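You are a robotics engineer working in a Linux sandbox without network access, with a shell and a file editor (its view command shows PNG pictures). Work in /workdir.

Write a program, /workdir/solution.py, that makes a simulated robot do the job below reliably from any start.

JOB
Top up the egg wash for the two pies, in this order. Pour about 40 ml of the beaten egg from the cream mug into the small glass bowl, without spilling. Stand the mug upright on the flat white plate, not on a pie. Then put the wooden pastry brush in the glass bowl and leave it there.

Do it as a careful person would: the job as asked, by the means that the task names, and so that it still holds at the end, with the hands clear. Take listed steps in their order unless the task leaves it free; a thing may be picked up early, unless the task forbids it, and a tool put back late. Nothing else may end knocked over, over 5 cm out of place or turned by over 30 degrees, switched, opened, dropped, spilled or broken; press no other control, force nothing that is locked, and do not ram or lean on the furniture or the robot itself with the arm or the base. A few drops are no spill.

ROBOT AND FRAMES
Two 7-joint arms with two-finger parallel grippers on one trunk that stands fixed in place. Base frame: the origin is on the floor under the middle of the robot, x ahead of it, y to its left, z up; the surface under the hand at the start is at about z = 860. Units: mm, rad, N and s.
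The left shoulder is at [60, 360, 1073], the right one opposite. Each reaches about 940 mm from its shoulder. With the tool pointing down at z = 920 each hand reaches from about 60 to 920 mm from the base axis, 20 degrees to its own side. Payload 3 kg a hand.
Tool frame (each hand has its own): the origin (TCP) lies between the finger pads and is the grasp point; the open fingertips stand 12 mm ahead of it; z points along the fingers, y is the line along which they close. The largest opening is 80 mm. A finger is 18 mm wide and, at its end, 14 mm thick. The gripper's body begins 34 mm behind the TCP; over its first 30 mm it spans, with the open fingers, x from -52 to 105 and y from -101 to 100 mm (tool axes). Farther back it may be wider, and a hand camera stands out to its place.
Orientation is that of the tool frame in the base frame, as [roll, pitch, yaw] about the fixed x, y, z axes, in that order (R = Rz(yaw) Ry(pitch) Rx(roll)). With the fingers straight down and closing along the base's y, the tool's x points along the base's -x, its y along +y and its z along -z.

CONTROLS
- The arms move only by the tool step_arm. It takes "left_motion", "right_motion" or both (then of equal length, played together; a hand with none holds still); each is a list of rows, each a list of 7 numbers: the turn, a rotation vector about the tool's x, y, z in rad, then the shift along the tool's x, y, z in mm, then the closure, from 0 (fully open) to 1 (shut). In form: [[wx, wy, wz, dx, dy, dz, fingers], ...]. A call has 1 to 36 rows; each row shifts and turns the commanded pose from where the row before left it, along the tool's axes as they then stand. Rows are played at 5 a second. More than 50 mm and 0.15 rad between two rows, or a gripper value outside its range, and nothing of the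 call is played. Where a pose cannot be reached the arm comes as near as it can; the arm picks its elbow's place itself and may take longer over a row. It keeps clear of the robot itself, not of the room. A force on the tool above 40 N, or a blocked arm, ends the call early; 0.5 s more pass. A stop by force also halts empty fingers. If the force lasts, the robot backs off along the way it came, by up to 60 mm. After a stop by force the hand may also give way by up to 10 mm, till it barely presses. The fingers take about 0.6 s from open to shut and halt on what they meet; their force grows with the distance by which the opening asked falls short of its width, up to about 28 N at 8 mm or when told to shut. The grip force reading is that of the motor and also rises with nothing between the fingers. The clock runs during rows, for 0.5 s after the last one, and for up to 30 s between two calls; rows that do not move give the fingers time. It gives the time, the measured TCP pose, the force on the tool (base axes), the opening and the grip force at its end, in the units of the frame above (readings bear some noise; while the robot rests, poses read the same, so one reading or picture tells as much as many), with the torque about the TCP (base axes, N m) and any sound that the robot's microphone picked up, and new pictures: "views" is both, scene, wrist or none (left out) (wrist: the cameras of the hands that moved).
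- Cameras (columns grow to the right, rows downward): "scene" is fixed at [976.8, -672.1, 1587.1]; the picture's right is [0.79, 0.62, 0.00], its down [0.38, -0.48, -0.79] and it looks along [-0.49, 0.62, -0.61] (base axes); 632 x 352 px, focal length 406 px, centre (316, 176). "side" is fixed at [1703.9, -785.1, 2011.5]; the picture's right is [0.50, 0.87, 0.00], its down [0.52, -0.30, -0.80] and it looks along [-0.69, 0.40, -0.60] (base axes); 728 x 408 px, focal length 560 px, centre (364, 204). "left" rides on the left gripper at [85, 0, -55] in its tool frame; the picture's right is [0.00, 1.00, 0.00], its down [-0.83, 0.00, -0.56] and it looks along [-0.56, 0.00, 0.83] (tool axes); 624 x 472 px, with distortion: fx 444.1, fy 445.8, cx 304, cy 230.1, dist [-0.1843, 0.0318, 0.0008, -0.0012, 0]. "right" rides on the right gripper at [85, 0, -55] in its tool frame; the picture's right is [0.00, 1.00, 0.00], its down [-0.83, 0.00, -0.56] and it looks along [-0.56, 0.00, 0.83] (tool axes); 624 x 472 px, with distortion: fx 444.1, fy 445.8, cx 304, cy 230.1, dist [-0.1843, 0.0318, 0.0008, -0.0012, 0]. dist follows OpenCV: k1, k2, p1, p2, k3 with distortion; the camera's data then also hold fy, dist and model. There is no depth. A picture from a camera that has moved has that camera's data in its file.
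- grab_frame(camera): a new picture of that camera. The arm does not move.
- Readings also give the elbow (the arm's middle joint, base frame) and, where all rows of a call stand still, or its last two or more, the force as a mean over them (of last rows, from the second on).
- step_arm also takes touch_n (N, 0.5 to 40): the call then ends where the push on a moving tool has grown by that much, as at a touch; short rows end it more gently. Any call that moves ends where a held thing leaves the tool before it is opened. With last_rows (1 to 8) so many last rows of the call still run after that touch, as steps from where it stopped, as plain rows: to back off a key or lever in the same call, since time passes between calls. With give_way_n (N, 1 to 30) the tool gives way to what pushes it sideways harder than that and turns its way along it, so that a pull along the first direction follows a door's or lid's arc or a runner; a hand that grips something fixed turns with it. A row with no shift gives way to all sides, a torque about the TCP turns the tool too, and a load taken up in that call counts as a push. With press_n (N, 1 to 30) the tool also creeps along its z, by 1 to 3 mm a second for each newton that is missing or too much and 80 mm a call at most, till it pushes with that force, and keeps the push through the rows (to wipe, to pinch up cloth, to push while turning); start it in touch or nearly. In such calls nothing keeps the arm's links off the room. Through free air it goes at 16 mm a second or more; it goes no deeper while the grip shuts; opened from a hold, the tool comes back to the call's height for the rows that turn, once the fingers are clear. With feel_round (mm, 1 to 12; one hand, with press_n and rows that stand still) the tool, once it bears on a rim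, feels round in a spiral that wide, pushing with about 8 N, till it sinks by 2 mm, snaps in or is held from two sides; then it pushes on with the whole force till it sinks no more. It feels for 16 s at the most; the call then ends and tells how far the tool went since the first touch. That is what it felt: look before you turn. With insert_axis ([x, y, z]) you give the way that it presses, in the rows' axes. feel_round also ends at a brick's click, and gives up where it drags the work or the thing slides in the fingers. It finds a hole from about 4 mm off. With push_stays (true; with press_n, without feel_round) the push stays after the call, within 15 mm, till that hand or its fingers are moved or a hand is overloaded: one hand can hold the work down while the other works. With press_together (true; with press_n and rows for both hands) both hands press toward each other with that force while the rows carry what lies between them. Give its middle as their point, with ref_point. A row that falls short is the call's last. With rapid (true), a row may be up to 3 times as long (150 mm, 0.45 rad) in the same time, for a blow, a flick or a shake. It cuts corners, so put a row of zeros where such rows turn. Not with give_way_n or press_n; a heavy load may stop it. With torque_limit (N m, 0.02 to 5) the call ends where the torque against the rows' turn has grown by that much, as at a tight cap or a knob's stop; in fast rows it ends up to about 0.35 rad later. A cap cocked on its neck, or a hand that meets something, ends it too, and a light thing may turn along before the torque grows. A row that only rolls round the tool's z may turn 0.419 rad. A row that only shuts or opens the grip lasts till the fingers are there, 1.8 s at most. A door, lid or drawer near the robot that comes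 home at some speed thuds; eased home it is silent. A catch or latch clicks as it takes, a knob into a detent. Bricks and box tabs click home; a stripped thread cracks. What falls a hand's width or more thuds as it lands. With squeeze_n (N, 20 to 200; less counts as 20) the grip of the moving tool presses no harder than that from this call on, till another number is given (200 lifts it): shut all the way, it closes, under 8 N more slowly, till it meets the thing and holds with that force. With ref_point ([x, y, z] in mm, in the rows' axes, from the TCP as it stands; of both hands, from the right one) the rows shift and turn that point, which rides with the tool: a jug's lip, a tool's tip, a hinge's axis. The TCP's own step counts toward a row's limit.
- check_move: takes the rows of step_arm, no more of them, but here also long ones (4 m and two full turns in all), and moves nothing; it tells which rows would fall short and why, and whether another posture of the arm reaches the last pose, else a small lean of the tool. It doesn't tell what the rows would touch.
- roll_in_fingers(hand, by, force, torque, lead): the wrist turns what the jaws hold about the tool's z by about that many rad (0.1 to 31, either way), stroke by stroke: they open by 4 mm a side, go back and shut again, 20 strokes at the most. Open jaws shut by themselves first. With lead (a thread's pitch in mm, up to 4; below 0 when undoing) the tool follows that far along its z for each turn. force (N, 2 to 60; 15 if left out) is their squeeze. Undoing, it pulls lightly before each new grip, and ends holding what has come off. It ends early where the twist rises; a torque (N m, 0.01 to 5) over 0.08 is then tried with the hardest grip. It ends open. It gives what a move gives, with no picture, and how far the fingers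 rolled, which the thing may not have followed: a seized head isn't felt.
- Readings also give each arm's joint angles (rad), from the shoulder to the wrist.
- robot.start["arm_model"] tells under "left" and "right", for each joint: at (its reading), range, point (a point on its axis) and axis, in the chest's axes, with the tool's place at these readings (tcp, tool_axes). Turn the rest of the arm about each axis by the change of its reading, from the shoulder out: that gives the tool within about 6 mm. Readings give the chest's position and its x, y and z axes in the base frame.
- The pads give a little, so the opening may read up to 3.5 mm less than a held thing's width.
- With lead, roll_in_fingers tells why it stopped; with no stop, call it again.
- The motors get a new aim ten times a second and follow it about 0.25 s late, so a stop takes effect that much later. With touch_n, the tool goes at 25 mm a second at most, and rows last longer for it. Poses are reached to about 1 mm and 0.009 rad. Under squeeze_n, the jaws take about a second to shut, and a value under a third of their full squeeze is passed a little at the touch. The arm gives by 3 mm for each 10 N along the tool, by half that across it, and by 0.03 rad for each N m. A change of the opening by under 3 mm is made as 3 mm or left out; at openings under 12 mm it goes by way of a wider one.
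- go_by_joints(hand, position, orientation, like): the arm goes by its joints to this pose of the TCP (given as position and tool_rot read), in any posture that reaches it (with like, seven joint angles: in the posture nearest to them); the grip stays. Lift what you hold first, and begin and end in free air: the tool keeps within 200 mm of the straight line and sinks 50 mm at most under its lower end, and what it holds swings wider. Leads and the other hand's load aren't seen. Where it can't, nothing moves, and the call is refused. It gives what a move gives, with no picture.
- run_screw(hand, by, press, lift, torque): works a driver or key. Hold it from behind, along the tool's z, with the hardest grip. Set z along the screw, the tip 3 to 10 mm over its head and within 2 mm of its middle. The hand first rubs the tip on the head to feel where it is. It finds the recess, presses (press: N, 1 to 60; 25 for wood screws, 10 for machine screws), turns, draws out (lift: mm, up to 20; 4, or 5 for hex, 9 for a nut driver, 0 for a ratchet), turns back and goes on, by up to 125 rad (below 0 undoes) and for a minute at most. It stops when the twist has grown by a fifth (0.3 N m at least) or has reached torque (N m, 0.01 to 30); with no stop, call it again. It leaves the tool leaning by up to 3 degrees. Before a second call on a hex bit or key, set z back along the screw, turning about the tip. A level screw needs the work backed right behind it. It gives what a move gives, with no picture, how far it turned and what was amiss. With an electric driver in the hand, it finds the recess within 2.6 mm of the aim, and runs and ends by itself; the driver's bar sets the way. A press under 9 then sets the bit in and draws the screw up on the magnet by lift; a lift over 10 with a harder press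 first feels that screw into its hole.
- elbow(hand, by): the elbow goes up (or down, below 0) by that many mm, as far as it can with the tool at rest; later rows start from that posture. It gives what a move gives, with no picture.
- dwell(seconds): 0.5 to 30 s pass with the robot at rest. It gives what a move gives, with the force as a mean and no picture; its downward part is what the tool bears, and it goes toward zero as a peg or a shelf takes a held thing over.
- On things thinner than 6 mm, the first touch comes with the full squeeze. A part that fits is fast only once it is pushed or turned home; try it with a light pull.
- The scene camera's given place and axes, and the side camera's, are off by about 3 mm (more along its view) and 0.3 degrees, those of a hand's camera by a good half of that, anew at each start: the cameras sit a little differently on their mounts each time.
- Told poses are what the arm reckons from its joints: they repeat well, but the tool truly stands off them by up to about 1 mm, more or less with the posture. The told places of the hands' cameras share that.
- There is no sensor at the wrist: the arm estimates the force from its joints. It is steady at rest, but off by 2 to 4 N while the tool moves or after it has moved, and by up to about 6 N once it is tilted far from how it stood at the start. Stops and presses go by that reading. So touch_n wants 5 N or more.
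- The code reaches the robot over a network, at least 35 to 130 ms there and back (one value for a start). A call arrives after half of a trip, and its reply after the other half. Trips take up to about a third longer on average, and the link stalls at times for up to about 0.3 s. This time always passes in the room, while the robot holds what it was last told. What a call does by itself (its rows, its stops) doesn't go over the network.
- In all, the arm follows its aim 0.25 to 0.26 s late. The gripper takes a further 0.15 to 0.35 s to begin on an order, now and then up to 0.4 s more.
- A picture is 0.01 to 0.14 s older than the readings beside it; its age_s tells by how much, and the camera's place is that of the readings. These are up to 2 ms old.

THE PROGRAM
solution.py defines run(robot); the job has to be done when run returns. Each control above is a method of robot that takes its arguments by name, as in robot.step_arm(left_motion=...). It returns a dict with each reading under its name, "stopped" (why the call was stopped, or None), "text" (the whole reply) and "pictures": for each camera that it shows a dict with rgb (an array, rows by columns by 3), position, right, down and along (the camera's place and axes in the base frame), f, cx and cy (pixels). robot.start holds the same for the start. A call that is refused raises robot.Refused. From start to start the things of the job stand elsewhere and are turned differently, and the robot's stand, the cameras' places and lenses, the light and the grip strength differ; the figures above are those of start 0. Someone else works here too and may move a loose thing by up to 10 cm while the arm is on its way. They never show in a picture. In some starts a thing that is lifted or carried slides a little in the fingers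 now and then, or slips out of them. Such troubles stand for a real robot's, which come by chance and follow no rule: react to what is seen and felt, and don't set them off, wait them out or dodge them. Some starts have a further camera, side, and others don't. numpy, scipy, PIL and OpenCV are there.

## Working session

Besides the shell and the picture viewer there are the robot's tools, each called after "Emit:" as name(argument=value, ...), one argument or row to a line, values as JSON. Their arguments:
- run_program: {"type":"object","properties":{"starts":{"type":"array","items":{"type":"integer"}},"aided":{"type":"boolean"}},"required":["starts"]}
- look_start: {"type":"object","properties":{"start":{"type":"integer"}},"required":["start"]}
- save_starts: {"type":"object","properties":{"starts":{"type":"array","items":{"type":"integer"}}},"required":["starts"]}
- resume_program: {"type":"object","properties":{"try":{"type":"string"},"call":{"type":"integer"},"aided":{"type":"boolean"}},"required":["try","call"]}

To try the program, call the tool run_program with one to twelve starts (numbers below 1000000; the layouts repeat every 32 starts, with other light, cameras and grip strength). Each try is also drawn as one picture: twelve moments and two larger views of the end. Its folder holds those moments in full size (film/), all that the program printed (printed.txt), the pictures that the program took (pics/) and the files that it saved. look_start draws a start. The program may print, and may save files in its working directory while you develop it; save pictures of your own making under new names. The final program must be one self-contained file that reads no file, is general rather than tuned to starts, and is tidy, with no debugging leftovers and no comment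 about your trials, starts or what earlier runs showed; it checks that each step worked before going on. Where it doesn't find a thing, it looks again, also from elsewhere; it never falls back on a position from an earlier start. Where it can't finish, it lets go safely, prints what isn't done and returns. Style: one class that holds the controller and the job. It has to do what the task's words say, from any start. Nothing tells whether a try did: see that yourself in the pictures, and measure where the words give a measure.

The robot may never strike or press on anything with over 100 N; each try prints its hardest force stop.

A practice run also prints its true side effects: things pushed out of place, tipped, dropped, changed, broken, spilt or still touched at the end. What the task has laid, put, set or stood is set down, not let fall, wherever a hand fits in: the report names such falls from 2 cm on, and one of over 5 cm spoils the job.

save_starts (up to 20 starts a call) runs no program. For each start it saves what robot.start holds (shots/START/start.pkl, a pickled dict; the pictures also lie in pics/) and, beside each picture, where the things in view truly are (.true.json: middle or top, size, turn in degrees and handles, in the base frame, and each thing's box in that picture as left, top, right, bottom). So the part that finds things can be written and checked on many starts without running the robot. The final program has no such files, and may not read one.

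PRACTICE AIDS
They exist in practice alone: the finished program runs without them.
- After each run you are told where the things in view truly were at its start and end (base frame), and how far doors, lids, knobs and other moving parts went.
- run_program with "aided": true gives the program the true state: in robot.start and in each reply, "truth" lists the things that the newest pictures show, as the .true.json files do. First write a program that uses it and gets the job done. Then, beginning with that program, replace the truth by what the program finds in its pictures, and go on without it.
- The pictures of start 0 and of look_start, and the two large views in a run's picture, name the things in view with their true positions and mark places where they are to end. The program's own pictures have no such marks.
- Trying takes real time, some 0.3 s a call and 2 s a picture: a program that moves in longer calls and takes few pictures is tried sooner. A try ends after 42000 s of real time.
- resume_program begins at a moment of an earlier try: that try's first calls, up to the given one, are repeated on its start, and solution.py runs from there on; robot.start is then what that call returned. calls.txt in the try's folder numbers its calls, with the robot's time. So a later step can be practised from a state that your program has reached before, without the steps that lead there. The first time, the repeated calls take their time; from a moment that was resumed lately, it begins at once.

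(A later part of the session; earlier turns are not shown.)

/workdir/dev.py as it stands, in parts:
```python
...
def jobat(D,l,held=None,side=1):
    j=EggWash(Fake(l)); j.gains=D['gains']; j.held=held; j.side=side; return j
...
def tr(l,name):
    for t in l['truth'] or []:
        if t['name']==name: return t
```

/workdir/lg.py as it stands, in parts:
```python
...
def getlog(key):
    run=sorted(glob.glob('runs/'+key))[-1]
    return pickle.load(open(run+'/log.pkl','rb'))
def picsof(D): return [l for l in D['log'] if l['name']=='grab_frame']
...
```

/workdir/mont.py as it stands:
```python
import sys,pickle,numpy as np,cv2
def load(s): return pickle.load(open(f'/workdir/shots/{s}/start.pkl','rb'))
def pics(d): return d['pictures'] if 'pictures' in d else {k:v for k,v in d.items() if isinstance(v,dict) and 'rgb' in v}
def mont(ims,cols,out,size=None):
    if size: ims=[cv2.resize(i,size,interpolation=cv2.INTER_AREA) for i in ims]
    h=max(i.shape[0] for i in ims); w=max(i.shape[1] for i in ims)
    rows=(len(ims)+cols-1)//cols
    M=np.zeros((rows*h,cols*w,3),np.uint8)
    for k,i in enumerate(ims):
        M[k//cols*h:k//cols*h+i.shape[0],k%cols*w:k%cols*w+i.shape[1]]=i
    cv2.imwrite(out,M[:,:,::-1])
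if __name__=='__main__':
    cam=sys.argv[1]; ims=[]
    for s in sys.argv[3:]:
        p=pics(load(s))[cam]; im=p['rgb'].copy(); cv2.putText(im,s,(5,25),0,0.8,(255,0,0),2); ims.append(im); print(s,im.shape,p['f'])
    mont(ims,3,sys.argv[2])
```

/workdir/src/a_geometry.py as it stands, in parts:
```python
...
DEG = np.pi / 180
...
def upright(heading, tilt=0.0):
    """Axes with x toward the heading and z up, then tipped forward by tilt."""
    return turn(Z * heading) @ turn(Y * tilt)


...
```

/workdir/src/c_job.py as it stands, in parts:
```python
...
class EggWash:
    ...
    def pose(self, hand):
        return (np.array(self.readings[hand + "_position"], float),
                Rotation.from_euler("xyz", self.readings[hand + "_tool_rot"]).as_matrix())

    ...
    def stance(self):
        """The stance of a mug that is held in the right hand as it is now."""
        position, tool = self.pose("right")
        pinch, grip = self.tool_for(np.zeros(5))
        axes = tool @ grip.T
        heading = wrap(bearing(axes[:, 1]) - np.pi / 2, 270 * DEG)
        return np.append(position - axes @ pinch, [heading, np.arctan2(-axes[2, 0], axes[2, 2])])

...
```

```bash
cd /workdir; cat src/b_vision.py; cat mk.sh; cat dbg.py; cat dev.py; cat lg.py; cat ev.py
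```

```text
def colour_gains(rgb):
    """Gains that make the counter, which fills most of a wide view, grey."""
    pixels = rgb[::3, ::3].reshape(-1, 3).astype(float)
    pixels = pixels[(pixels.min(1) > 45) & (pixels.max(1) < 225)]
    return np.median(pixels.mean(1, keepdims=True) / pixels, axis=0)


def make_view(picture, gains):
    """A picture with its camera and the maps of brightness, warmth and egg colour."""
    rgb = cv2.GaussianBlur(picture["rgb"].astype(np.float32), (0, 0), 0.7) * np.float32(gains)
    red, green, blue = np.moveaxis(rgb, 2, 0)
    return {
        "eye": np.array(picture["position"], float),
        "axes": np.array([picture["right"], picture["down"], picture["along"]], float).T,
        "lens": np.array([[picture["f"], 0, picture["cx"]],
                          [0, picture.get("fy", picture["f"]), picture["cy"]], [0, 0, 1]], float),
        "dist": np.array(picture.get("dist", np.zeros(5)), float),
        "hidden": np.zeros(red.shape, np.uint8),
        "bright": np.log(rgb.mean(2) + 10),
        "warm": (red - blue) / (red + blue + 20),
        "egg": (red - blue) / 100,
    }


def project(view, points):
    q = (points - view["eye"]) @ view["axes"]
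    depth = np.maximum(q[..., 2], 1.0)
    x, y = np.clip(q[..., 0] / depth, -3, 3), np.clip(q[..., 1] / depth, -3, 3)
    k1, k2, p1, p2, k3 = view["dist"]
    r2 = x * x + y * y
    gain = 1 + r2 * (k1 + r2 * (k2 + r2 * k3))
    u = x * gain + 2 * p1 * x * y + p2 * (r2 + 2 * x * x)
    v = y * gain + 2 * p2 * x * y + p1 * (r2 + 2 * y * y)
    return np.stack([u, v], -1) * np.diag(view["lens"])[:2] + view["lens"][:2, 2]


def along_rays(view, points, z):
    """Where the camera's rays through these points cross the height z."""
    rays = points - view["eye"]
    return view["eye"] + rays * ((z - view["eye"][2]) / rays[..., 2])[..., None]


def hide(view, points):
    """Mark the outline of these points as blocked by the hand or its load."""
    cv2.fillConvexPoly(view["hidden"], cv2.convexHull(np.int32(project(view, points))), 1)


def sample(view, name, points):
    """A map's values at a 2D array of points; NaN where the camera doesn't see them."""
    image = np.where(view["hidden"], np.float32("nan"), view[name])
    pixels = np.float32(project(view, points))
    return cv2.remap(image, pixels[..., 0], pixels[..., 1], cv2.INTER_LINEAR, borderValue=np.nan)


def polar(centre, radii, count=120):
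    """Points round a level circle: one row for each angle, one column for each radius."""
    return centre + ahead(np.arange(count) * 2 * np.pi / count)[:, None] * np.asarray(radii, float)[:, None]


def typical(view, name, centre, radii, percent=50):
    """A percentile of a map over level circles; NaN if none of them shows."""
    values = sample(view, name, polar(centre, radii))
    values = values[np.isfinite(values)]
    return np.percentile(values, percent) if values.size else np.nan


def floor_grid(view, z, step):
    """A level grid over what the camera sees at height z; columns run along x, rows along y."""
    middle = along_rays(view, view["eye"] + view["axes"][:, 2], z)
    reach = min(1.1 * np.linalg.norm(middle - view["eye"]) + 50, 600)
    x, y = np.meshgrid(*[np.arange(-reach, reach, step)] * 2)
    return middle + x[..., None] * X + y[..., None] * Y


def circle_candidates(view, name, z, edges, count=6, step=2.0):
    """Likely centres of level circles with the given (radius, sign of the outward change) edges."""
    grid = floor_grid(view, z, step)
    image = cv2.GaussianBlur(sample(view, name, grid), (5, 5), 0.8)
    slope = np.nan_to_num(np.stack(np.gradient(image)))
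    slope /= np.linalg.norm(slope, axis=0) + 0.05
    half = int(max(radius for radius, _ in edges) / step) + 3
    offset = np.mgrid[-half:half + 1, -half:half + 1] * step
    distance = np.maximum(np.linalg.norm(offset, axis=0), 1e-6)
    ring = sum(sign * np.exp(-0.5 * ((distance - radius) / (0.6 * step)) ** 2) for radius, sign in edges)
    score = sum(cv2.filter2D(s, -1, np.float32(ring * o / distance), borderType=cv2.BORDER_CONSTANT)
                for s, o in zip(slope, offset))
    peaks = np.argwhere((score == cv2.dilate(score, np.ones((13, 13)))) & (score > 0))
    return [grid[tuple(p)] for p in sorted(peaks, key=lambda p: -score[tuple(p)])[:count]]


def strongest_edges(view, name, points, kind="fall"):
    """In each row of points, the one where the map falls or has a ridge most clearly; and how many rows show."""
    values = sample(view, name, points)
    pitch = np.linalg.norm(points[0, 1] - points[0, 0])
    if kind == "ridge":
        response = -gaussian_filter1d(values, 1.3 / pitch, axis=1, order=2, mode="nearest") / pitch ** 2
    else:
        response = -gaussian_filter1d(values, 0.5 / pitch, axis=1, order=1, mode="nearest") / pitch
    visible = np.isfinite(response).all(1)
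    response, points = response[visible], points[visible]
    best = response.argmax(1)
    rows = np.flatnonzero((best > 1) & (best < points.shape[1] - 2) & (response.max(1) > 0.012))
    return points[rows, best[rows]], len(points)


def fit_circle(view, name, centre, radius, kind="fall", spans=(6.0, 3.0), slack=0.8):
    """Centre, radius and the share of the visible arc (half a turn at least) that bears them out."""
    fit, support = np.array([centre[0], centre[1], radius], float), 0.0
    for span in spans:
        radii = fit[2] + np.arange(-span, span, 0.1)
        edge, visible = strongest_edges(view, name, polar(at_height(fit, centre[2]), radii), kind)
        if len(edge) < 15:
            return np.array(centre), radius, 0.0
        result = least_squares(lambda c: np.linalg.norm(edge[:, :2] - c[:2], axis=1) - c[2], fit,
                               loss="cauchy", f_scale=slack / 2)
        fit, support = result.x, np.sum(np.abs(result.fun) < slack) / max(visible, 60)
    return at_height(fit, centre[2]), fit[2], support


def surface_of(view, centre, radius, profile):
    """The middle of a liquid's surface, from its apparent circle and the vessel's profile."""
    heights = COUNTER + np.arange(5.0, profile[0][-1], 0.02)
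    apparent = radius * (view["eye"][2] - heights) / (view["eye"][2] - centre[2])
    return along_rays(view, centre, heights[np.abs(apparent - radius_at(profile, heights)).argmin()])


def find_mug(view, floor=COUNTER):
    """The middle of the mug's rim: a thin cream ring with egg inside."""
    z = floor + MUG_HEIGHT
    for guess in circle_candidates(view, "bright", z, [(MUG_WALL - 2.5, 1), (MUG_WALL + 2.5, -1)]):
        centre, radius, support = fit_circle(view, "bright", guess, MUG_WALL, "ridge", (5.0, 3.0), 1.0)
        inside = np.arange(4, 34, 3)
        cream = typical(view, "warm", centre, [radius])
        if (support > 0.55 and abs(radius - MUG_WALL) < 2.0 and cream < 0.22
                and typical(view, "warm", centre, inside, 90) > cream + 0.12
                and typical(view, "bright", centre, [radius]) > typical(view, "bright", centre, inside) + 0.2):
            return centre
    return None


def refit_rim(view, rim, axes, pinch):
    """The middle of the held mug's rim, fitted to the arc that shows; the mug may shift and lean in the pinch."""
    def placed(shift):
        lean = turn(axes[:, :2] @ shift[3:])
        return pinch + axes @ shift[:3] + lean @ (rim - pinch), lean @ axes

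    def crest(shift, span):
        middle, frame = placed(shift)
        points = middle + polar(np.zeros(3), MUG_WALL + np.arange(-span, span, 0.1)) @ frame.T
        return strongest_edges(view, "bright", points, "ridge")

    def misfit(shift, points):
        middle, frame = placed(shift)
        rays = points - view["eye"]
        hits = view["eye"] + rays * ((middle - view["eye"]) @ frame[:, 2] / (rays @ frame[:, 2]))[:, None]
        return np.append(np.linalg.norm(hits - middle, axis=1) - MUG_WALL, shift / [10, 3, 10, 0.1, 0.3])

    shift = np.zeros(5)
    for span in (12.0, 6.0, 3.0):
        points, visible = crest(shift, span)
        if len(points) < 20:
            return None
        result = least_squares(misfit, shift, args=(points,), loss="cauchy", f_scale=0.4, x_scale=[1, 1, 1, 0.02, 0.02])
        shift = result.x
    return placed(shift)[0] if np.sum(np.abs(result.fun[:-5]) < 0.6) > 0.7 * visible else None


def find_handle(view, rim):
    """The bearing of the mug's handle, a cream bar from the wall outward, in a view from above."""
    headings = np.arange(180) * 2 * DEG

    def band(name, radii, offsets):
        points = (at_height(rim, rim[2] - 17) + ahead(headings)[:, None, None] * radii[:, None, None]
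                  + ahead(headings + np.pi / 2)[:, None, None] * np.array(offsets, float)[:, None])
        return sample(view, name, points.reshape(180, -1, 3)).reshape(points.shape[:3]).mean(2)

    def bar(radii):
        score = 0
        for name, unit in (("bright", 0.4), ("warm", 0.06)):
            flanks = np.maximum(band(name, radii, [-12, -10]), band(name, radii, [10, 12]))
            score = score + np.clip((band(name, radii, [-3, 0, 3]) - flanks) / unit, -0.3, 1)
        return np.nan_to_num(score).mean(1)

    radii = np.arange(50.0, 66.0, 2.0)
    wooden = np.nan_to_num(band("warm", radii, [0]).mean(1)) > 0.24
    score = bar(radii) - np.maximum(bar(np.arange(80.0, 96.0, 2.0)), 0) - wooden
    score = gaussian_filter1d(score, 1.0, mode="wrap")
    return headings[score.argmax()] if score.max() > 0.3 else None


def find_mug_fill(view, rim):
    """The volume of egg in the standing mug, from a view straight into it."""
    _, outer, support = fit_circle(view, "bright", rim, MUG_OUTER, spans=(2.0,))
    heights = COUNTER + np.arange(8.0, 80.0, 0.5)
    rings = np.stack([polar(at_height(rim, z), [radius_at(MUG_PROFILE, z)])[:, 0] for z in heights], 1)
    warmth = np.nanmedian(sample(view, "warm", rings), axis=0)
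    z = heights[gaussian_filter1d(warmth, 3.0, order=1).argmin()]
    centre, radius, egg_support = fit_circle(view, "warm", at_height(rim, z), radius_at(MUG_PROFILE, z),
                                             spans=(3.0, 2.0))
    if min(support, egg_support) < 0.4:
        return None
    # The rim's apparent size corrects the camera's distance.
    error = (view["eye"][2] - rim[2]) * (MUG_OUTER / outer - 1)
    radius *= 1 + error / (view["eye"][2] - z)
    return egg_in_mug(surface_of(view, centre, radius, MUG_PROFILE)[2])


def find_pool(view):
    """The middle of the egg's surface in the bowl: an orange disc, brighter than what lies round it."""
    found = []
    for size in range(38, 51, 3):
        for guess in circle_candidates(view, "egg", COUNTER + 24, [(size, -1)], count=3):
            centre, radius, support = fit_circle(view, "egg", guess, size, spans=(4.0, 2.5))
            inside, outside = np.arange(5, radius - 2, 4), [radius + 4, radius + 8]
            if (support > 0.45 and 34 < radius < 54 and typical(view, "warm", centre, inside, 25) > 0.15
                    and typical(view, "bright", centre, inside) > typical(view, "bright", centre, outside) + 0.15):
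                contrast = typical(view, "egg", centre, [radius - 2], 30) - typical(view, "egg", centre, [radius + 2])
                found.append((support * np.nan_to_num(contrast), centre, radius))
    if not found:
        return None
    _, centre, radius = max(found, key=lambda f: f[0])
    centre, radius, _ = fit_circle(view, "egg", centre, radius, spans=(4.0, 2.5, 2.5))
    return surface_of(view, centre, radius, BOWL_PROFILE)


def refit_pool(view, pool, free):
    """Fit the pool to whatever arc of its edge shows. Free: "place" or "level"; the other is kept."""
    pool = pool.copy()
    index = [0, 1] if free == "place" else [2]
    for span in (7.0, 3.0):
        radii = radius_at(BOWL_PROFILE, pool[2]) + np.arange(-span, span, 0.1)
        edge, _ = strongest_edges(view, "egg", polar(pool, radii, 360))
        if len(edge) < 20:
            return None

        def misfit(values):
            pool[index] = values
            distance = np.linalg.norm(along_rays(view, edge, pool[2])[:, :2] - pool[:2], axis=1)
            return distance - radius_at(BOWL_PROFILE, pool[2])

        result = least_squares(misfit, pool[index], loss="cauchy", f_scale=0.3)
        pool[index] = result.x
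    return pool if np.sum(np.abs(result.fun) < 0.8) >= max(20, 0.5 * len(edge)) else None


def find_plate(view):
    """The middle of the plate: a smooth white disc, wider than a pie."""
    z = COUNTER + PLATE_HEIGHT
    for guess in circle_candidates(view, "bright", z, [(PLATE_RADIUS + d, -1) for d in (-2, 0, 2)]):
        centre, radius, support = fit_circle(view, "bright", guess, PLATE_RADIUS, spans=(8.0, 4.0), slack=1.5)
        border = [radius - 12, radius - 6]
        if (support > 0.6 and abs(radius - PLATE_RADIUS) < 6 and abs(typical(view, "warm", centre, border)) < 0.08
                and typical(view, "bright", centre, border, 20) > typical(view, "bright", centre, [radius + 6]) + 0.15):
            return centre
    return None


def find_brush(view):
    """The brush on the counter, a thin wooden bar: [x, y, z of its tip, the heading in which it points]."""
    step = 2.0
    grid = floor_grid(view, COUNTER + BRUSH_AXIS, step)
    wood = np.clip((np.nan_to_num(sample(view, "warm", grid)) - 0.1) / 0.1, 0, 1)
    y, x = np.mgrid[-40:41, -40:41] * step
    found = []
    for heading in np.arange(0, 180, 4) * DEG:
        along = np.abs(x * np.cos(heading) + y * np.sin(heading)) < 75
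        across = np.abs(y * np.cos(heading) - x * np.sin(heading))
        core, flank = along & (across < 4), along & (across > 14) & (across < 20)
        score = cv2.filter2D(wood, -1, np.float32(core / core.sum() - 2 * flank / flank.sum()),
                             borderType=cv2.BORDER_CONSTANT)
        found.append((score.max(), grid[np.unravel_index(score.argmax(), score.shape)], heading))
    for score, middle, heading in sorted(found, key=lambda f: -f[0])[:4]:
        brush = trace_brush(view, middle, heading) if score > 0.4 else None
        if brush is not None:
            return brush
    return None


def trace_brush(view, middle, heading):
    """Follow a wooden bar to its ends. The brush's head is the wider one."""
    along, across = np.arange(-150.0, 150.5), np.arange(-15.0, 15.1, 0.5)
    for _ in range(3):
        forward, left = ahead(heading), ahead(heading + np.pi / 2)
        warmth = sample(view, "warm", middle + along[:, None, None] * forward + across[:, None] * left)
        wood = np.nan_to_num(warmth) > 0.5 * np.nanpercentile(warmth[100:200], 90)
        width = wood.sum(1) * 0.5
        present = cv2.morphologyEx(np.uint8((width > 5) & (width < 28))[None], cv2.MORPH_CLOSE, np.ones((1, 5)))
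        labels = cv2.connectedComponents(present)[1][0]
        run = np.flatnonzero((labels == labels[150]) & (width > 0))
        if not labels[150] or len(run) < 120:
            return None
        slope, offset = np.polyfit(along[run], (wood[run] * across).sum(1) / wood[run].sum(1), 1)
        shift = along[run[[0, -1]]].mean()
        middle, heading = middle + forward * shift + left * (offset + slope * shift), heading + np.arctan(slope)
    if abs(run[-1] - run[0] - BRUSH_LENGTH) > 16:
        return None
    wider_ahead = np.mean(width[run[-65:-10]]) - np.mean(width[run[10:65]])
    if abs(wider_ahead) < 1.5:
        return None
    heading = wrap(heading if wider_ahead > 0 else heading + np.pi)
    return np.append(middle + ahead(heading) * (BRUSH_LENGTH - (run[-1] - run[0]) / 2), heading)




def find_leaning_brush(view, pool):
    """The bearing of a wooden handle that rises from the bowl over its rim."""
    headings, reach = np.arange(180) * 2 * DEG, np.arange(58.0, 105.0, 3.0)
    rise = COUNTER + BOWL_HEIGHT + 6 + (reach - BOWL_RADIUS + 4) * np.tan(BRUSH_DIP)
    line = at_height(pool, 0) + ahead(headings)[:, None] * reach[:, None] + rise[:, None] * Z
    core, left, right = (sample(view, "warm", line + ahead(headings + np.pi / 2)[:, None] * offset)
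                         for offset in (0, 12, -12))
    share = np.mean((core > 0.14) & (core > np.fmax(left, right) + 0.06), axis=1)
    return headings[gaussian_filter1d(share, 1.0, mode="wrap").argmax()] if share.max() > 0.5 else None
#!/bin/bash
cd /workdir
(cat src/a_geometry.py; echo; echo; cat src/b_vision.py; echo; echo; cat src/c_job.py; for f in "$@"; do cat $f; done) > solution.py
python -m py_compile solution.py && python -m pyflakes solution.py 2>/dev/null
true


import pickle, sys, traceback
np.set_printoptions(precision=1, suppress=True, linewidth=200)
NOTES = open('notes.txt', 'w')
def note(*a): print(SPY[0].n, *a, file=NOTES, flush=True)
SPY = []
class Spy:
    def __init__(s, robot):
        s.r = robot; s.start = robot.start; s.Refused = robot.Refused; s.log = []; s.n = 0; s.last = robot.start
    def __getattr__(s, name):
        f = getattr(s.r, name)
        def call(**k):
            r = f(**k); s.n += 1
            fr = sys._getframe(1); chain = []
            while fr and fr.f_code.co_name != 'run':
                chain.append(fr.f_code.co_name); fr = fr.f_back
            if 'left_position' in r: s.last = r
            s.log.append(dict(n=s.n, name=name, tag='/'.join(c for c in chain[::-1] if c not in ('follow', 'picture', '<lambda>', 'attempt')), args=k,
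                              pics=r.get('pictures'), truth=r.get('truth'), text=r.get('text'),
                              rd={a: b for a, b in s.last.items() if a not in ('pictures', 'arm_model', 'truth', 'text')}))
            return r
        return call
def run(robot):
    spy = Spy(robot); job = EggWash(spy); SPY.append(spy)
    try:
        job.run()
    except Exception:
        traceback.print_exc(file=sys.stdout)
    finally:
        pickle.dump(dict(log=spy.log, gains=job.gains, truth0=robot.start.get('truth')), open('log.pkl', 'wb'))
import pickle,glob,sys,time
exec(open('/workdir/src/a_geometry.py').read()+'\n'+open('/workdir/src/b_vision.py').read()+'\n'+open('/workdir/src/c_job.py').read())
from lg import getlog,picsof
from mont import mont
np.set_printoptions(precision=2,suppress=True,linewidth=200)
class Fake:
    def __init__(s,l): s.start=l['rd']; s.l=l
    def grab_frame(s,camera): return {'pictures':s.l['pics']}
def jobat(D,l,held=None,side=1):
    j=EggWash(Fake(l)); j.gains=D['gains']; j.held=held; j.side=side; return j
def handof(l): return list(l['pics'])[0]
def tr(l,name):
    for t in l['truth'] or []:
        if t['name']==name: return t
import sys,pickle,glob,os
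import numpy as np,cv2
from mont import mont
def getlog(key):
    run=sorted(glob.glob('runs/'+key))[-1]
    return pickle.load(open(run+'/log.pkl','rb'))
def picsof(D): return [l for l in D['log'] if l['name']=='grab_frame']
if __name__=='__main__':
    D=getlog(sys.argv[1]); P=picsof(D)
    if len(sys.argv)==2:
        last=None
        for l in P:
            if l['tag']!=last: print(l['n'],l['tag'],l['rd']['time'])
            last=l['tag']
    else:
        ims=[]
        for a in sys.argv[2:]:
            l=[l for l in P if l['n']>=int(a)][0]
            im=list(l['pics'].values())[0]['rgb'].copy(); cv2.putText(im,f"{l['n']} {l['tag'][-40:]}",(5,20),0,0.6,(255,0,0),2); ims.append(im)
        mont(ims,3 if len(ims)<=6 else 4,'v/a.png',None if len(ims)<=6 else (468,354))
"""events by truth: moved things, in-hand pose"""
from dev import *
for run in sorted(glob.glob('runs/'+sys.argv[1]+'_*')):
    D=pickle.load(open(run+'/log.pkl','rb')); last={t['name']:(0,np.array(t['centre'])) for t in D['truth0'] or []}
    print('==',run)
    ref={}
    for l in picsof(D):
        for t in l['truth'] or []:
            n=t['name']; c=np.array(t['centre'])
            if n=='meat pie': continue
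            hand={'mug':'right','pastry brush':'left'}.get(n)
            inhand=hand and l['rd'][hand+'_grasp_force']>8 and l['rd'][hand+'_finger_gap']>2
            if inhand:
                p,R=jobat(D,l).pose(hand); loc=R.T@(c-p)
                if n not in ref: ref[n]=loc
                elif np.linalg.norm(loc-ref[n])>(6 if n=='mug' else 3): print('  slide',l['n'],l['tag'],n,loc-ref[n],t['tilt'],l['rd'][hand+'_finger_gap']); ref[n]=loc
                last.pop(n,None)
            else:
                ref.pop(n,None)
                if n in last and np.linalg.norm(last[n][1]-c)>6: print('  moved',last[n][0],l['n'],l['tag'],n,c-last[n][1],t['yaw'])
                last[n]=(l['n'],c)
    N=open(run+'/notes.txt').read().splitlines()
    for i,x in enumerate(N):
        if ' pool ' in x or 'top level' in x: 
            pr=[y for y in N[max(0,i-2):i] if 'amount' in y]
            print('  ',x[:110],pr[-1][-32:] if pr else '')
```

```bash
cd /workdir; cat runs/015_start28/printed.txt; cat runs/015_start28/notes.txt; python lg.py 015_start28
```

```text
Trouble with pouring 40 ml of egg into the bowl: the mug slipped out of the fingers.
Poured 40 ml.
All done.
22 inside 0.233 6.3
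49 inside 0.217 6.1
55 pool [470.8 169.3 880.8] 0.0 -0.17999999999994998 106.42044576256897
56 rim [-1.7  3.6 -5.3] 0.0
59 base [470.  168.8 880.8] 56.00879011149499
61   t 78.1 tilt 57.0 real 56.9 amount -5.0
63   t 79.3 tilt 58.0 real 58.3 amount -5.2
65   t 80.5 tilt 59.0 real 58.8 amount -5.3
67   t 81.5 tilt 60.0 real 60.1 amount -5.7
69   t 82.5 tilt 61.0 real 60.9 amount -5.2
71   t 83.5 tilt 62.0 real 61.9 amount -4.8
73   t 84.5 tilt 63.0 real 63.2 amount -4.2
75   t 85.5 tilt 64.0 real 64.2 amount -5.0
77   t 86.5 tilt 65.0 real 64.7 amount -4.4
79   t 87.5 tilt 66.0 real 66.2 amount -4.5
81   t 88.5 tilt 67.0 real 67.2 amount -5.0
83   t 89.6 tilt 68.0 real 67.4 amount -5.4
85   t 90.6 tilt 69.0 real 69.3 amount -4.4
87   t 91.6 tilt 70.0 real 70.1 amount 1.9
89   t 92.6 tilt 71.0 real 70.9 amount 2.9
91   t 93.6 tilt 72.0 real 71.9 amount 6.4
93   t 94.6 tilt 73.0 real 73.2 amount 10.7
95   t 95.6 tilt 74.0 real 74.0 amount 16.0
97   t 96.6 tilt 75.0 real 74.8 amount 20.6
99   t 97.6 tilt 76.0 real 76.0 amount 24.7
101   t 98.6 tilt 76.7 real 76.8 amount 28.8
103   t 99.7 tilt 77.3 real 77.4 amount 35.5
105   t 100.8 tilt 77.7 real 77.7 amount 37.0
107   t 101.9 tilt 78.1 real 77.7 amount 38.0
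112 pool [471.2 169.6 888.2] 40.360817999998204 -0.17999999999994998 106.42044576256897
113 rim [-1.2  3.6 -0.7] 5.268774134087654
118 rim [-1.6  3.3 -1.5] 5.268774134087654
126 end [773.4  72.6 961.5] [765.8  57.8 880. ] [766.7  58.2 961.5   7.    0. ]
133 top level [471.5 168.3 888.3] 40.752167999998576
141 brush gap 11.8 [371.8  73.3 874.7] [0.0, -0.8, -1.6]
146 bowl [473.5 167.5 887.6]
149 short -0.3961524227066775 [0.3, 0.9, -2.2]
156 leaning [np.float64(1.5707963267948966), np.float64(1.6057029118347832)]
4 pour/inspect_bowl/search/look 4.8
6 pour/inspect_bowl/home_in/look 7.4
10 pour/search/look 14.5
13 pour/take_mug/search/look 17.3
15 pour/take_mug/home_in/look 19.5
18 pour/take_mug/look 21.6
22 pour/take_mug 26.7
29 pour/inspect_bowl/search/look 36.4
31 pour/inspect_bowl/home_in/look 38.9
37 pour/search/look 46.3
40 pour/take_mug/search/look 49.5
42 pour/take_mug/home_in/look 51.4
45 pour/take_mug/look 53.5
49 pour/take_mug 58.7
55 pour/home_in/look 71.8
56 pour/measure_sag 71.8
59 pour/trickle/look 77.1
112 pour/home_in/look 107.7
113 pour/measure_sag 107.7
117 stand_mug/home_in/look 114.4
118 stand_mug/measure_sag 114.4
126 stand_mug/look 123.6
131 place_brush/inspect_bowl/search/look 136.4
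133 place_brush/inspect_bowl/home_in/look 138.7
136 place_brush/take_brush/search/look 141.2
138 place_brush/take_brush/home_in/look 145.6
142 place_brush/take_brush/look 150.5
146 place_brush/home_in/look 154.8
148 place_brush/look 156.8
154 place_brush/brush_is_in_bowl/look 168.0
```

```bash
cd /workdir; python lg.py 015_start28 49 55 59 112 117 126; cat runs/015_start28/calls.txt | sed -n '20,60p'
```

```text
20 25.0 s step_arm
21 26.7 s step_arm
22 26.8 s grab_frame
23 28.8 s step_arm
24 30.4 s step_arm
25 31.6 s step_arm
26 33.6 s step_arm
27 33.8 s check_move
28 36.4 s step_arm
29 36.5 s grab_frame
30 38.9 s step_arm
31 39.0 s grab_frame
32 42.4 s step_arm
33 42.5 s check_move
34 42.6 s check_move
35 42.8 s check_move
36 46.3 s step_arm
37 46.4 s grab_frame
38 46.7 s check_move
39 49.5 s step_arm
40 49.7 s grab_frame
41 51.4 s step_arm
42 51.5 s grab_frame
43 51.7 s check_move
44 53.5 s step_arm
45 53.6 s grab_frame
46 54.9 s step_arm
47 56.9 s step_arm
48 58.7 s step_arm
49 58.9 s grab_frame
50 61.1 s step_arm
51 61.2 s check_move
52 69.2 s step_arm
53 70.2 s step_arm
54 71.8 s dwell
55 72.0 s grab_frame
56 72.4 s grab_frame
57 75.5 s step_arm
58 77.1 s dwell
59 77.2 s grab_frame
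60 78.1 s step_arm
```

View /workdir/v/a.png

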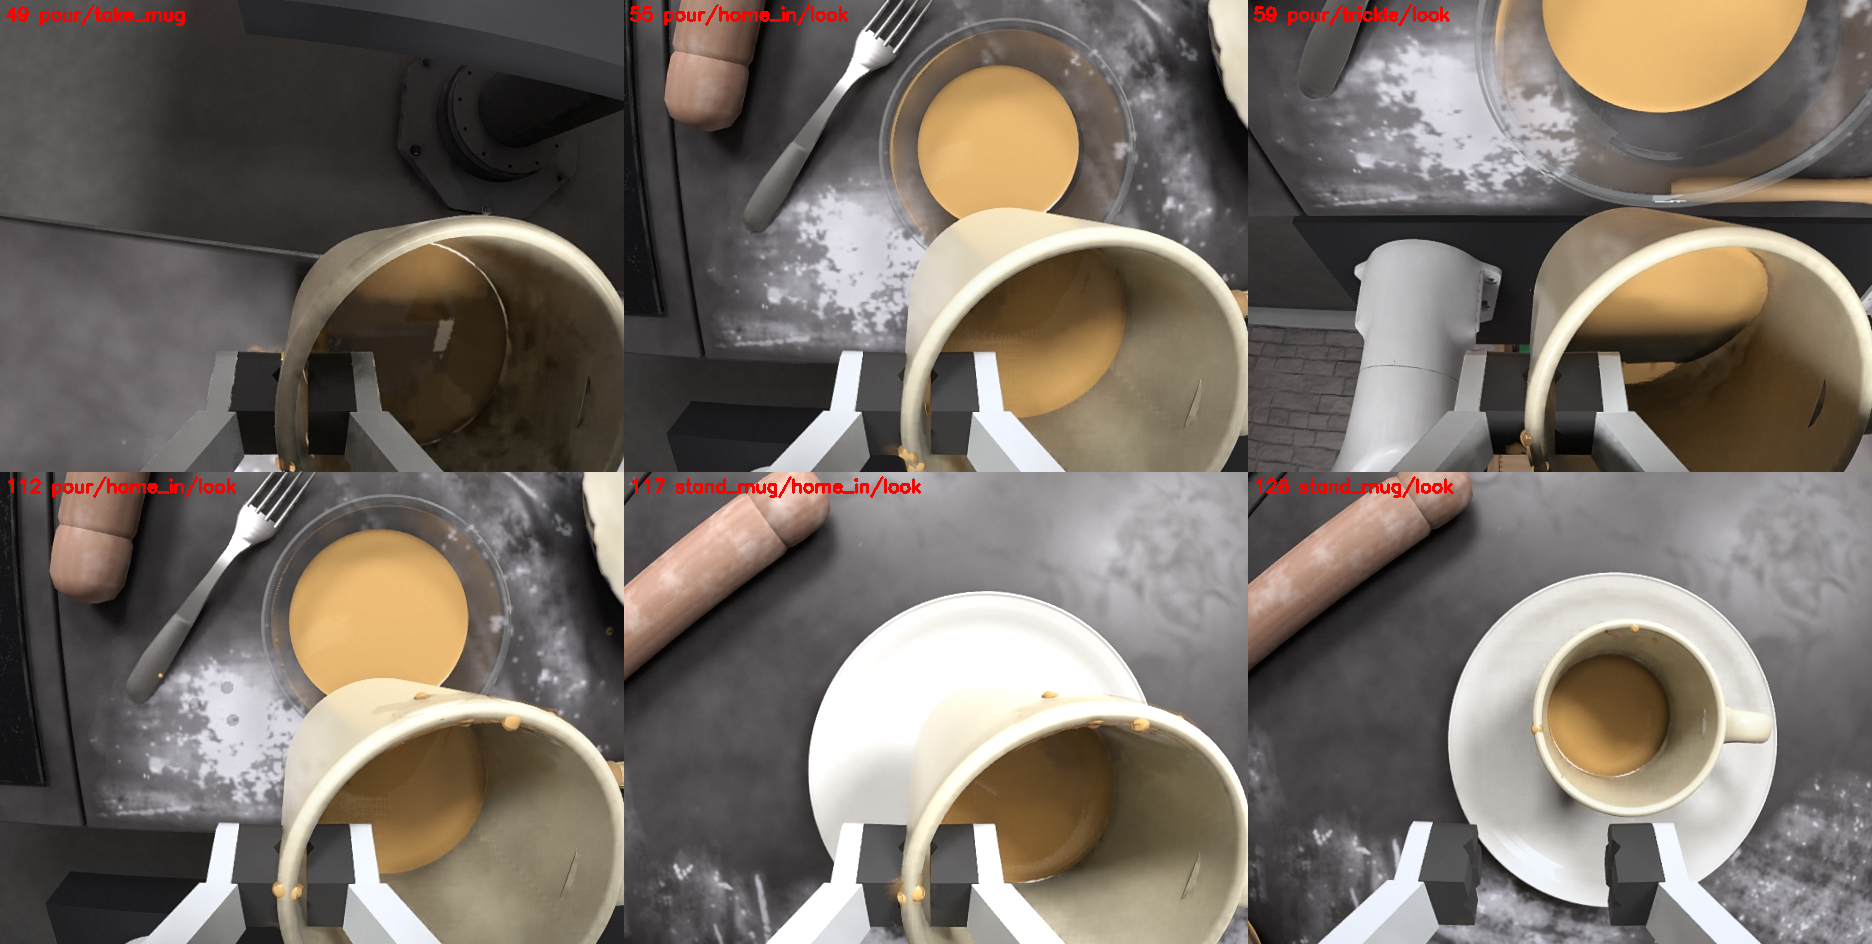

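```bash
cd /workdir; cat > t5.py <<'E'
from dev import *
for key in sys.argv[1:]:
    D=getlog(key); print(key)
    for l in picsof(D):
        t=tr(l,'mug')
        if t and l['rd']['right_finger_gap']<10:
            j=jobat(D,l); p,R=j.pose('right')
            out=[]
            for side in (1,-1):
                j.side=side; s=j.stance(); A=upright(*s[3:]); out.append((np.linalg.norm(s[:3]-A[:,2]*47.5-np.array(t['centre'])),side,s,A))
            _,side,s,A=min(out,key=lambda o:o[0])
            if 'trickle' in l['tag'] and l['n']%10>1: continue
            print(l['n'],l['tag'][-30:],side,'tilt cmd %.1f true'%(s[4]/DEG),t['tilt'],'centre off',A.T@(np.array(t['centre'])-s[:3]+A[:,2]*47.5),'gap',l['rd']['right_finger_gap'],l['rd']['right_grasp_force'])
E
python t5.py 015_start28 015_start27 015_start16; python - <<'E'
from dev import *
D=getlog('015_start28'); print(tr(picsof(D)[8],'mug') or tr(picsof(D)[10],'mug'))
print(D['log'][22]['text'])
E
```

```text
015_start28
22 pour/take_mug 1 tilt cmd -0.0 true 0 centre off [  0.5  -15.98   0.43] gap 6.3 41.9
49 pour/take_mug 1 tilt cmd 0.3 true 0 centre off [  0.54 -15.26  -0.03] gap 6.1 41.9
55 pour/home_in/look 1 tilt cmd 15.0 true 8 centre off [  2.18 -13.77  -4.22] gap 5.5 41.6
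56 pour/measure_sag 1 tilt cmd 15.0 true 8 centre off [  2.18 -13.77  -4.22] gap 5.5 41.6
61 pour/trickle/look 1 tilt cmd 56.9 true 50 centre off [  3.19 -14.11  -5.36] gap 5.5 41.8
71 pour/trickle/look 1 tilt cmd 61.9 true 55 centre off [  2.2  -13.15  -4.18] gap 5.5 41.6
81 pour/trickle/look 1 tilt cmd 67.2 true 60 centre off [  3.39 -13.33  -5.08] gap 5.5 42.1
91 pour/trickle/look 1 tilt cmd 71.9 true 64 centre off [  3.68 -13.4   -4.57] gap 5.5 41.7
101 pour/trickle/look 1 tilt cmd 76.8 true 69 centre off [  3.35 -13.42  -4.35] gap 5.5 41.7
112 pour/home_in/look 1 tilt cmd 14.8 true 8 centre off [  2.9  -13.95  -5.03] gap 5.5 41.9
113 pour/measure_sag 1 tilt cmd 14.8 true 8 centre off [  2.9  -13.95  -5.03] gap 5.5 41.9
117 stand_mug/home_in/look 1 tilt cmd -0.0 true 10 centre off [  3.46 -14.87  -5.22] gap 5.4 42.1
118 stand_mug/measure_sag 1 tilt cmd -0.0 true 10 centre off [  4.1  -14.11  -5.22] gap 5.4 42.1
015_start27
22 pour/take_mug 1 tilt cmd -0.2 true 0 centre off [  1.39 -15.19  -0.33] gap 6.4 28.3
28 pour/home_in/look 1 tilt cmd 15.1 true 15 centre off [  1.41 -15.15  -2.06] gap 6.3 27.5
29 pour/measure_sag 1 tilt cmd 15.1 true 15 centre off [  2.64 -15.15  -2.77] gap 6.3 27.5
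40 pour/trickle/look 1 tilt cmd 61.2 true 62 centre off [  2.17 -14.78  -1.96] gap 6.3 27.4
50 pour/trickle/look 1 tilt cmd 66.1 true 66 centre off [  2.77 -15.66  -1.76] gap 6.3 28.1
60 pour/trickle/look 1 tilt cmd 71.0 true 71 centre off [  2.56 -14.91  -1.43] gap 6.3 28.2
71 pour/home_in/look 1 tilt cmd 14.9 true 15 centre off [  2.37 -14.99  -1.1 ] gap 6.2 28.0
72 pour/measure_sag 1 tilt cmd 14.9 true 15 centre off [  2.37 -14.99  -1.1 ] gap 6.2 28.0
76 stand_mug/home_in/look 1 tilt cmd -0.4 true 2 centre off [  1.27 -15.7   -3.72] gap 6.2 28.1
77 stand_mug/measure_sag 1 tilt cmd -0.4 true 2 centre off [  1.27 -15.7   -3.72] gap 6.2 28.1
015_start16
22 pour/take_mug -1 tilt cmd -0.2 true 0 centre off [ 1.91 15.53  0.52] gap 6.5 27.0
28 pour/home_in/look -1 tilt cmd 15.4 true 13 centre off [ 2.41 14.79 -5.61] gap 6.2 26.9
29 pour/measure_sag -1 tilt cmd 15.4 true 13 centre off [ 2.41 14.79 -5.61] gap 6.2 26.9
40 pour/trickle/look -1 tilt cmd 62.4 true 60 centre off [ 3.56 14.63 -5.21] gap 6.2 27.2
50 pour/trickle/look -1 tilt cmd 67.6 true 65 centre off [ 3.4  15.58 -5.81] gap 6.2 27.1
60 pour/trickle/look -1 tilt cmd 72.7 true 70 centre off [ 3.09 15.23 -5.39] gap 6.2 27.2
70 pour/trickle/look -1 tilt cmd 75.2 true 73 centre off [ 3.83 15.58 -5.08] gap 6.2 26.5
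75 pour/home_in/look -1 tilt cmd 14.7 true 9 centre off [ 5.54 14.21 -7.71] gap 6.2 26.4
76 pour/measure_sag -1 tilt cmd 14.7 true 9 centre off [ 5.54 14.21 -7.71] gap 6.2 26.4
80 stand_mug/home_in/look -1 tilt cmd -0.6 true 7 centre off [ 6.31 15.03 -7.95] gap 6.0 26.4
81 stand_mug/measure_sag -1 tilt cmd -0.6 true 7 centre off [ 6.31 15.03 -7.95] gap 6.0 26.4
{'name': 'mug', 'centre': [359.0, -366.0, 907.0], 'size': [116.0, 78.0, 95.0], 'yaw': 86.0, 'tilt': 0, 'foot_top_z': [860.0, 955.0], 'handles': [[363.0, -312.0, 915.0]]}
time: 28.8
left_position: [348.8, 479.3, 1200.2]
left_tool_rot: [-3.14, -0.004, -3.14]
left_ft_force: [1.1, 0.3, -2.1]
left_moment: [0.14, 0.11, 0.09]
left_finger_gap: 80.0
left_grasp_force: 0.1
left_joint angles: [-0.115, -0.799, -0.188, 2.428, -0.134, 1.508, -0.237]
left_elbow: [-111.0, 356.0, 1350.9]
right_position: [361.9, -359.2, 1013.9]
right_tool_rot: [-3.131, -0.607, -3.098]
right_ft_force: [0.1, -1.5, 1.1]
right_moment: [0.04, 0.13, -0.24]
right_finger_gap: 0.0
right_grasp_force: 31.4
right_joint angles: [0.037, -0.283, -0.017, 2.499, -0.028, 1.531, -0.016]
right_elbow: [51.2, -361.9, 1399.1]
right joints allow a turn about the tool's z of: [2.094, -3.665]
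chest position: [0.1, 0.0, 1073.0]
chest axes: [[1.0, 0.0, 0.0], [0.0, 1.0, 0.0], [0.0, 0.0, 1.0]]
stopped in row 8 (right hand): the held thing left the tool; the commanded pose is now the measured one
```

```bash
cd /workdir; python lg.py 015_start28 81 89 95 101 105 107
```

```text
(no output)
```

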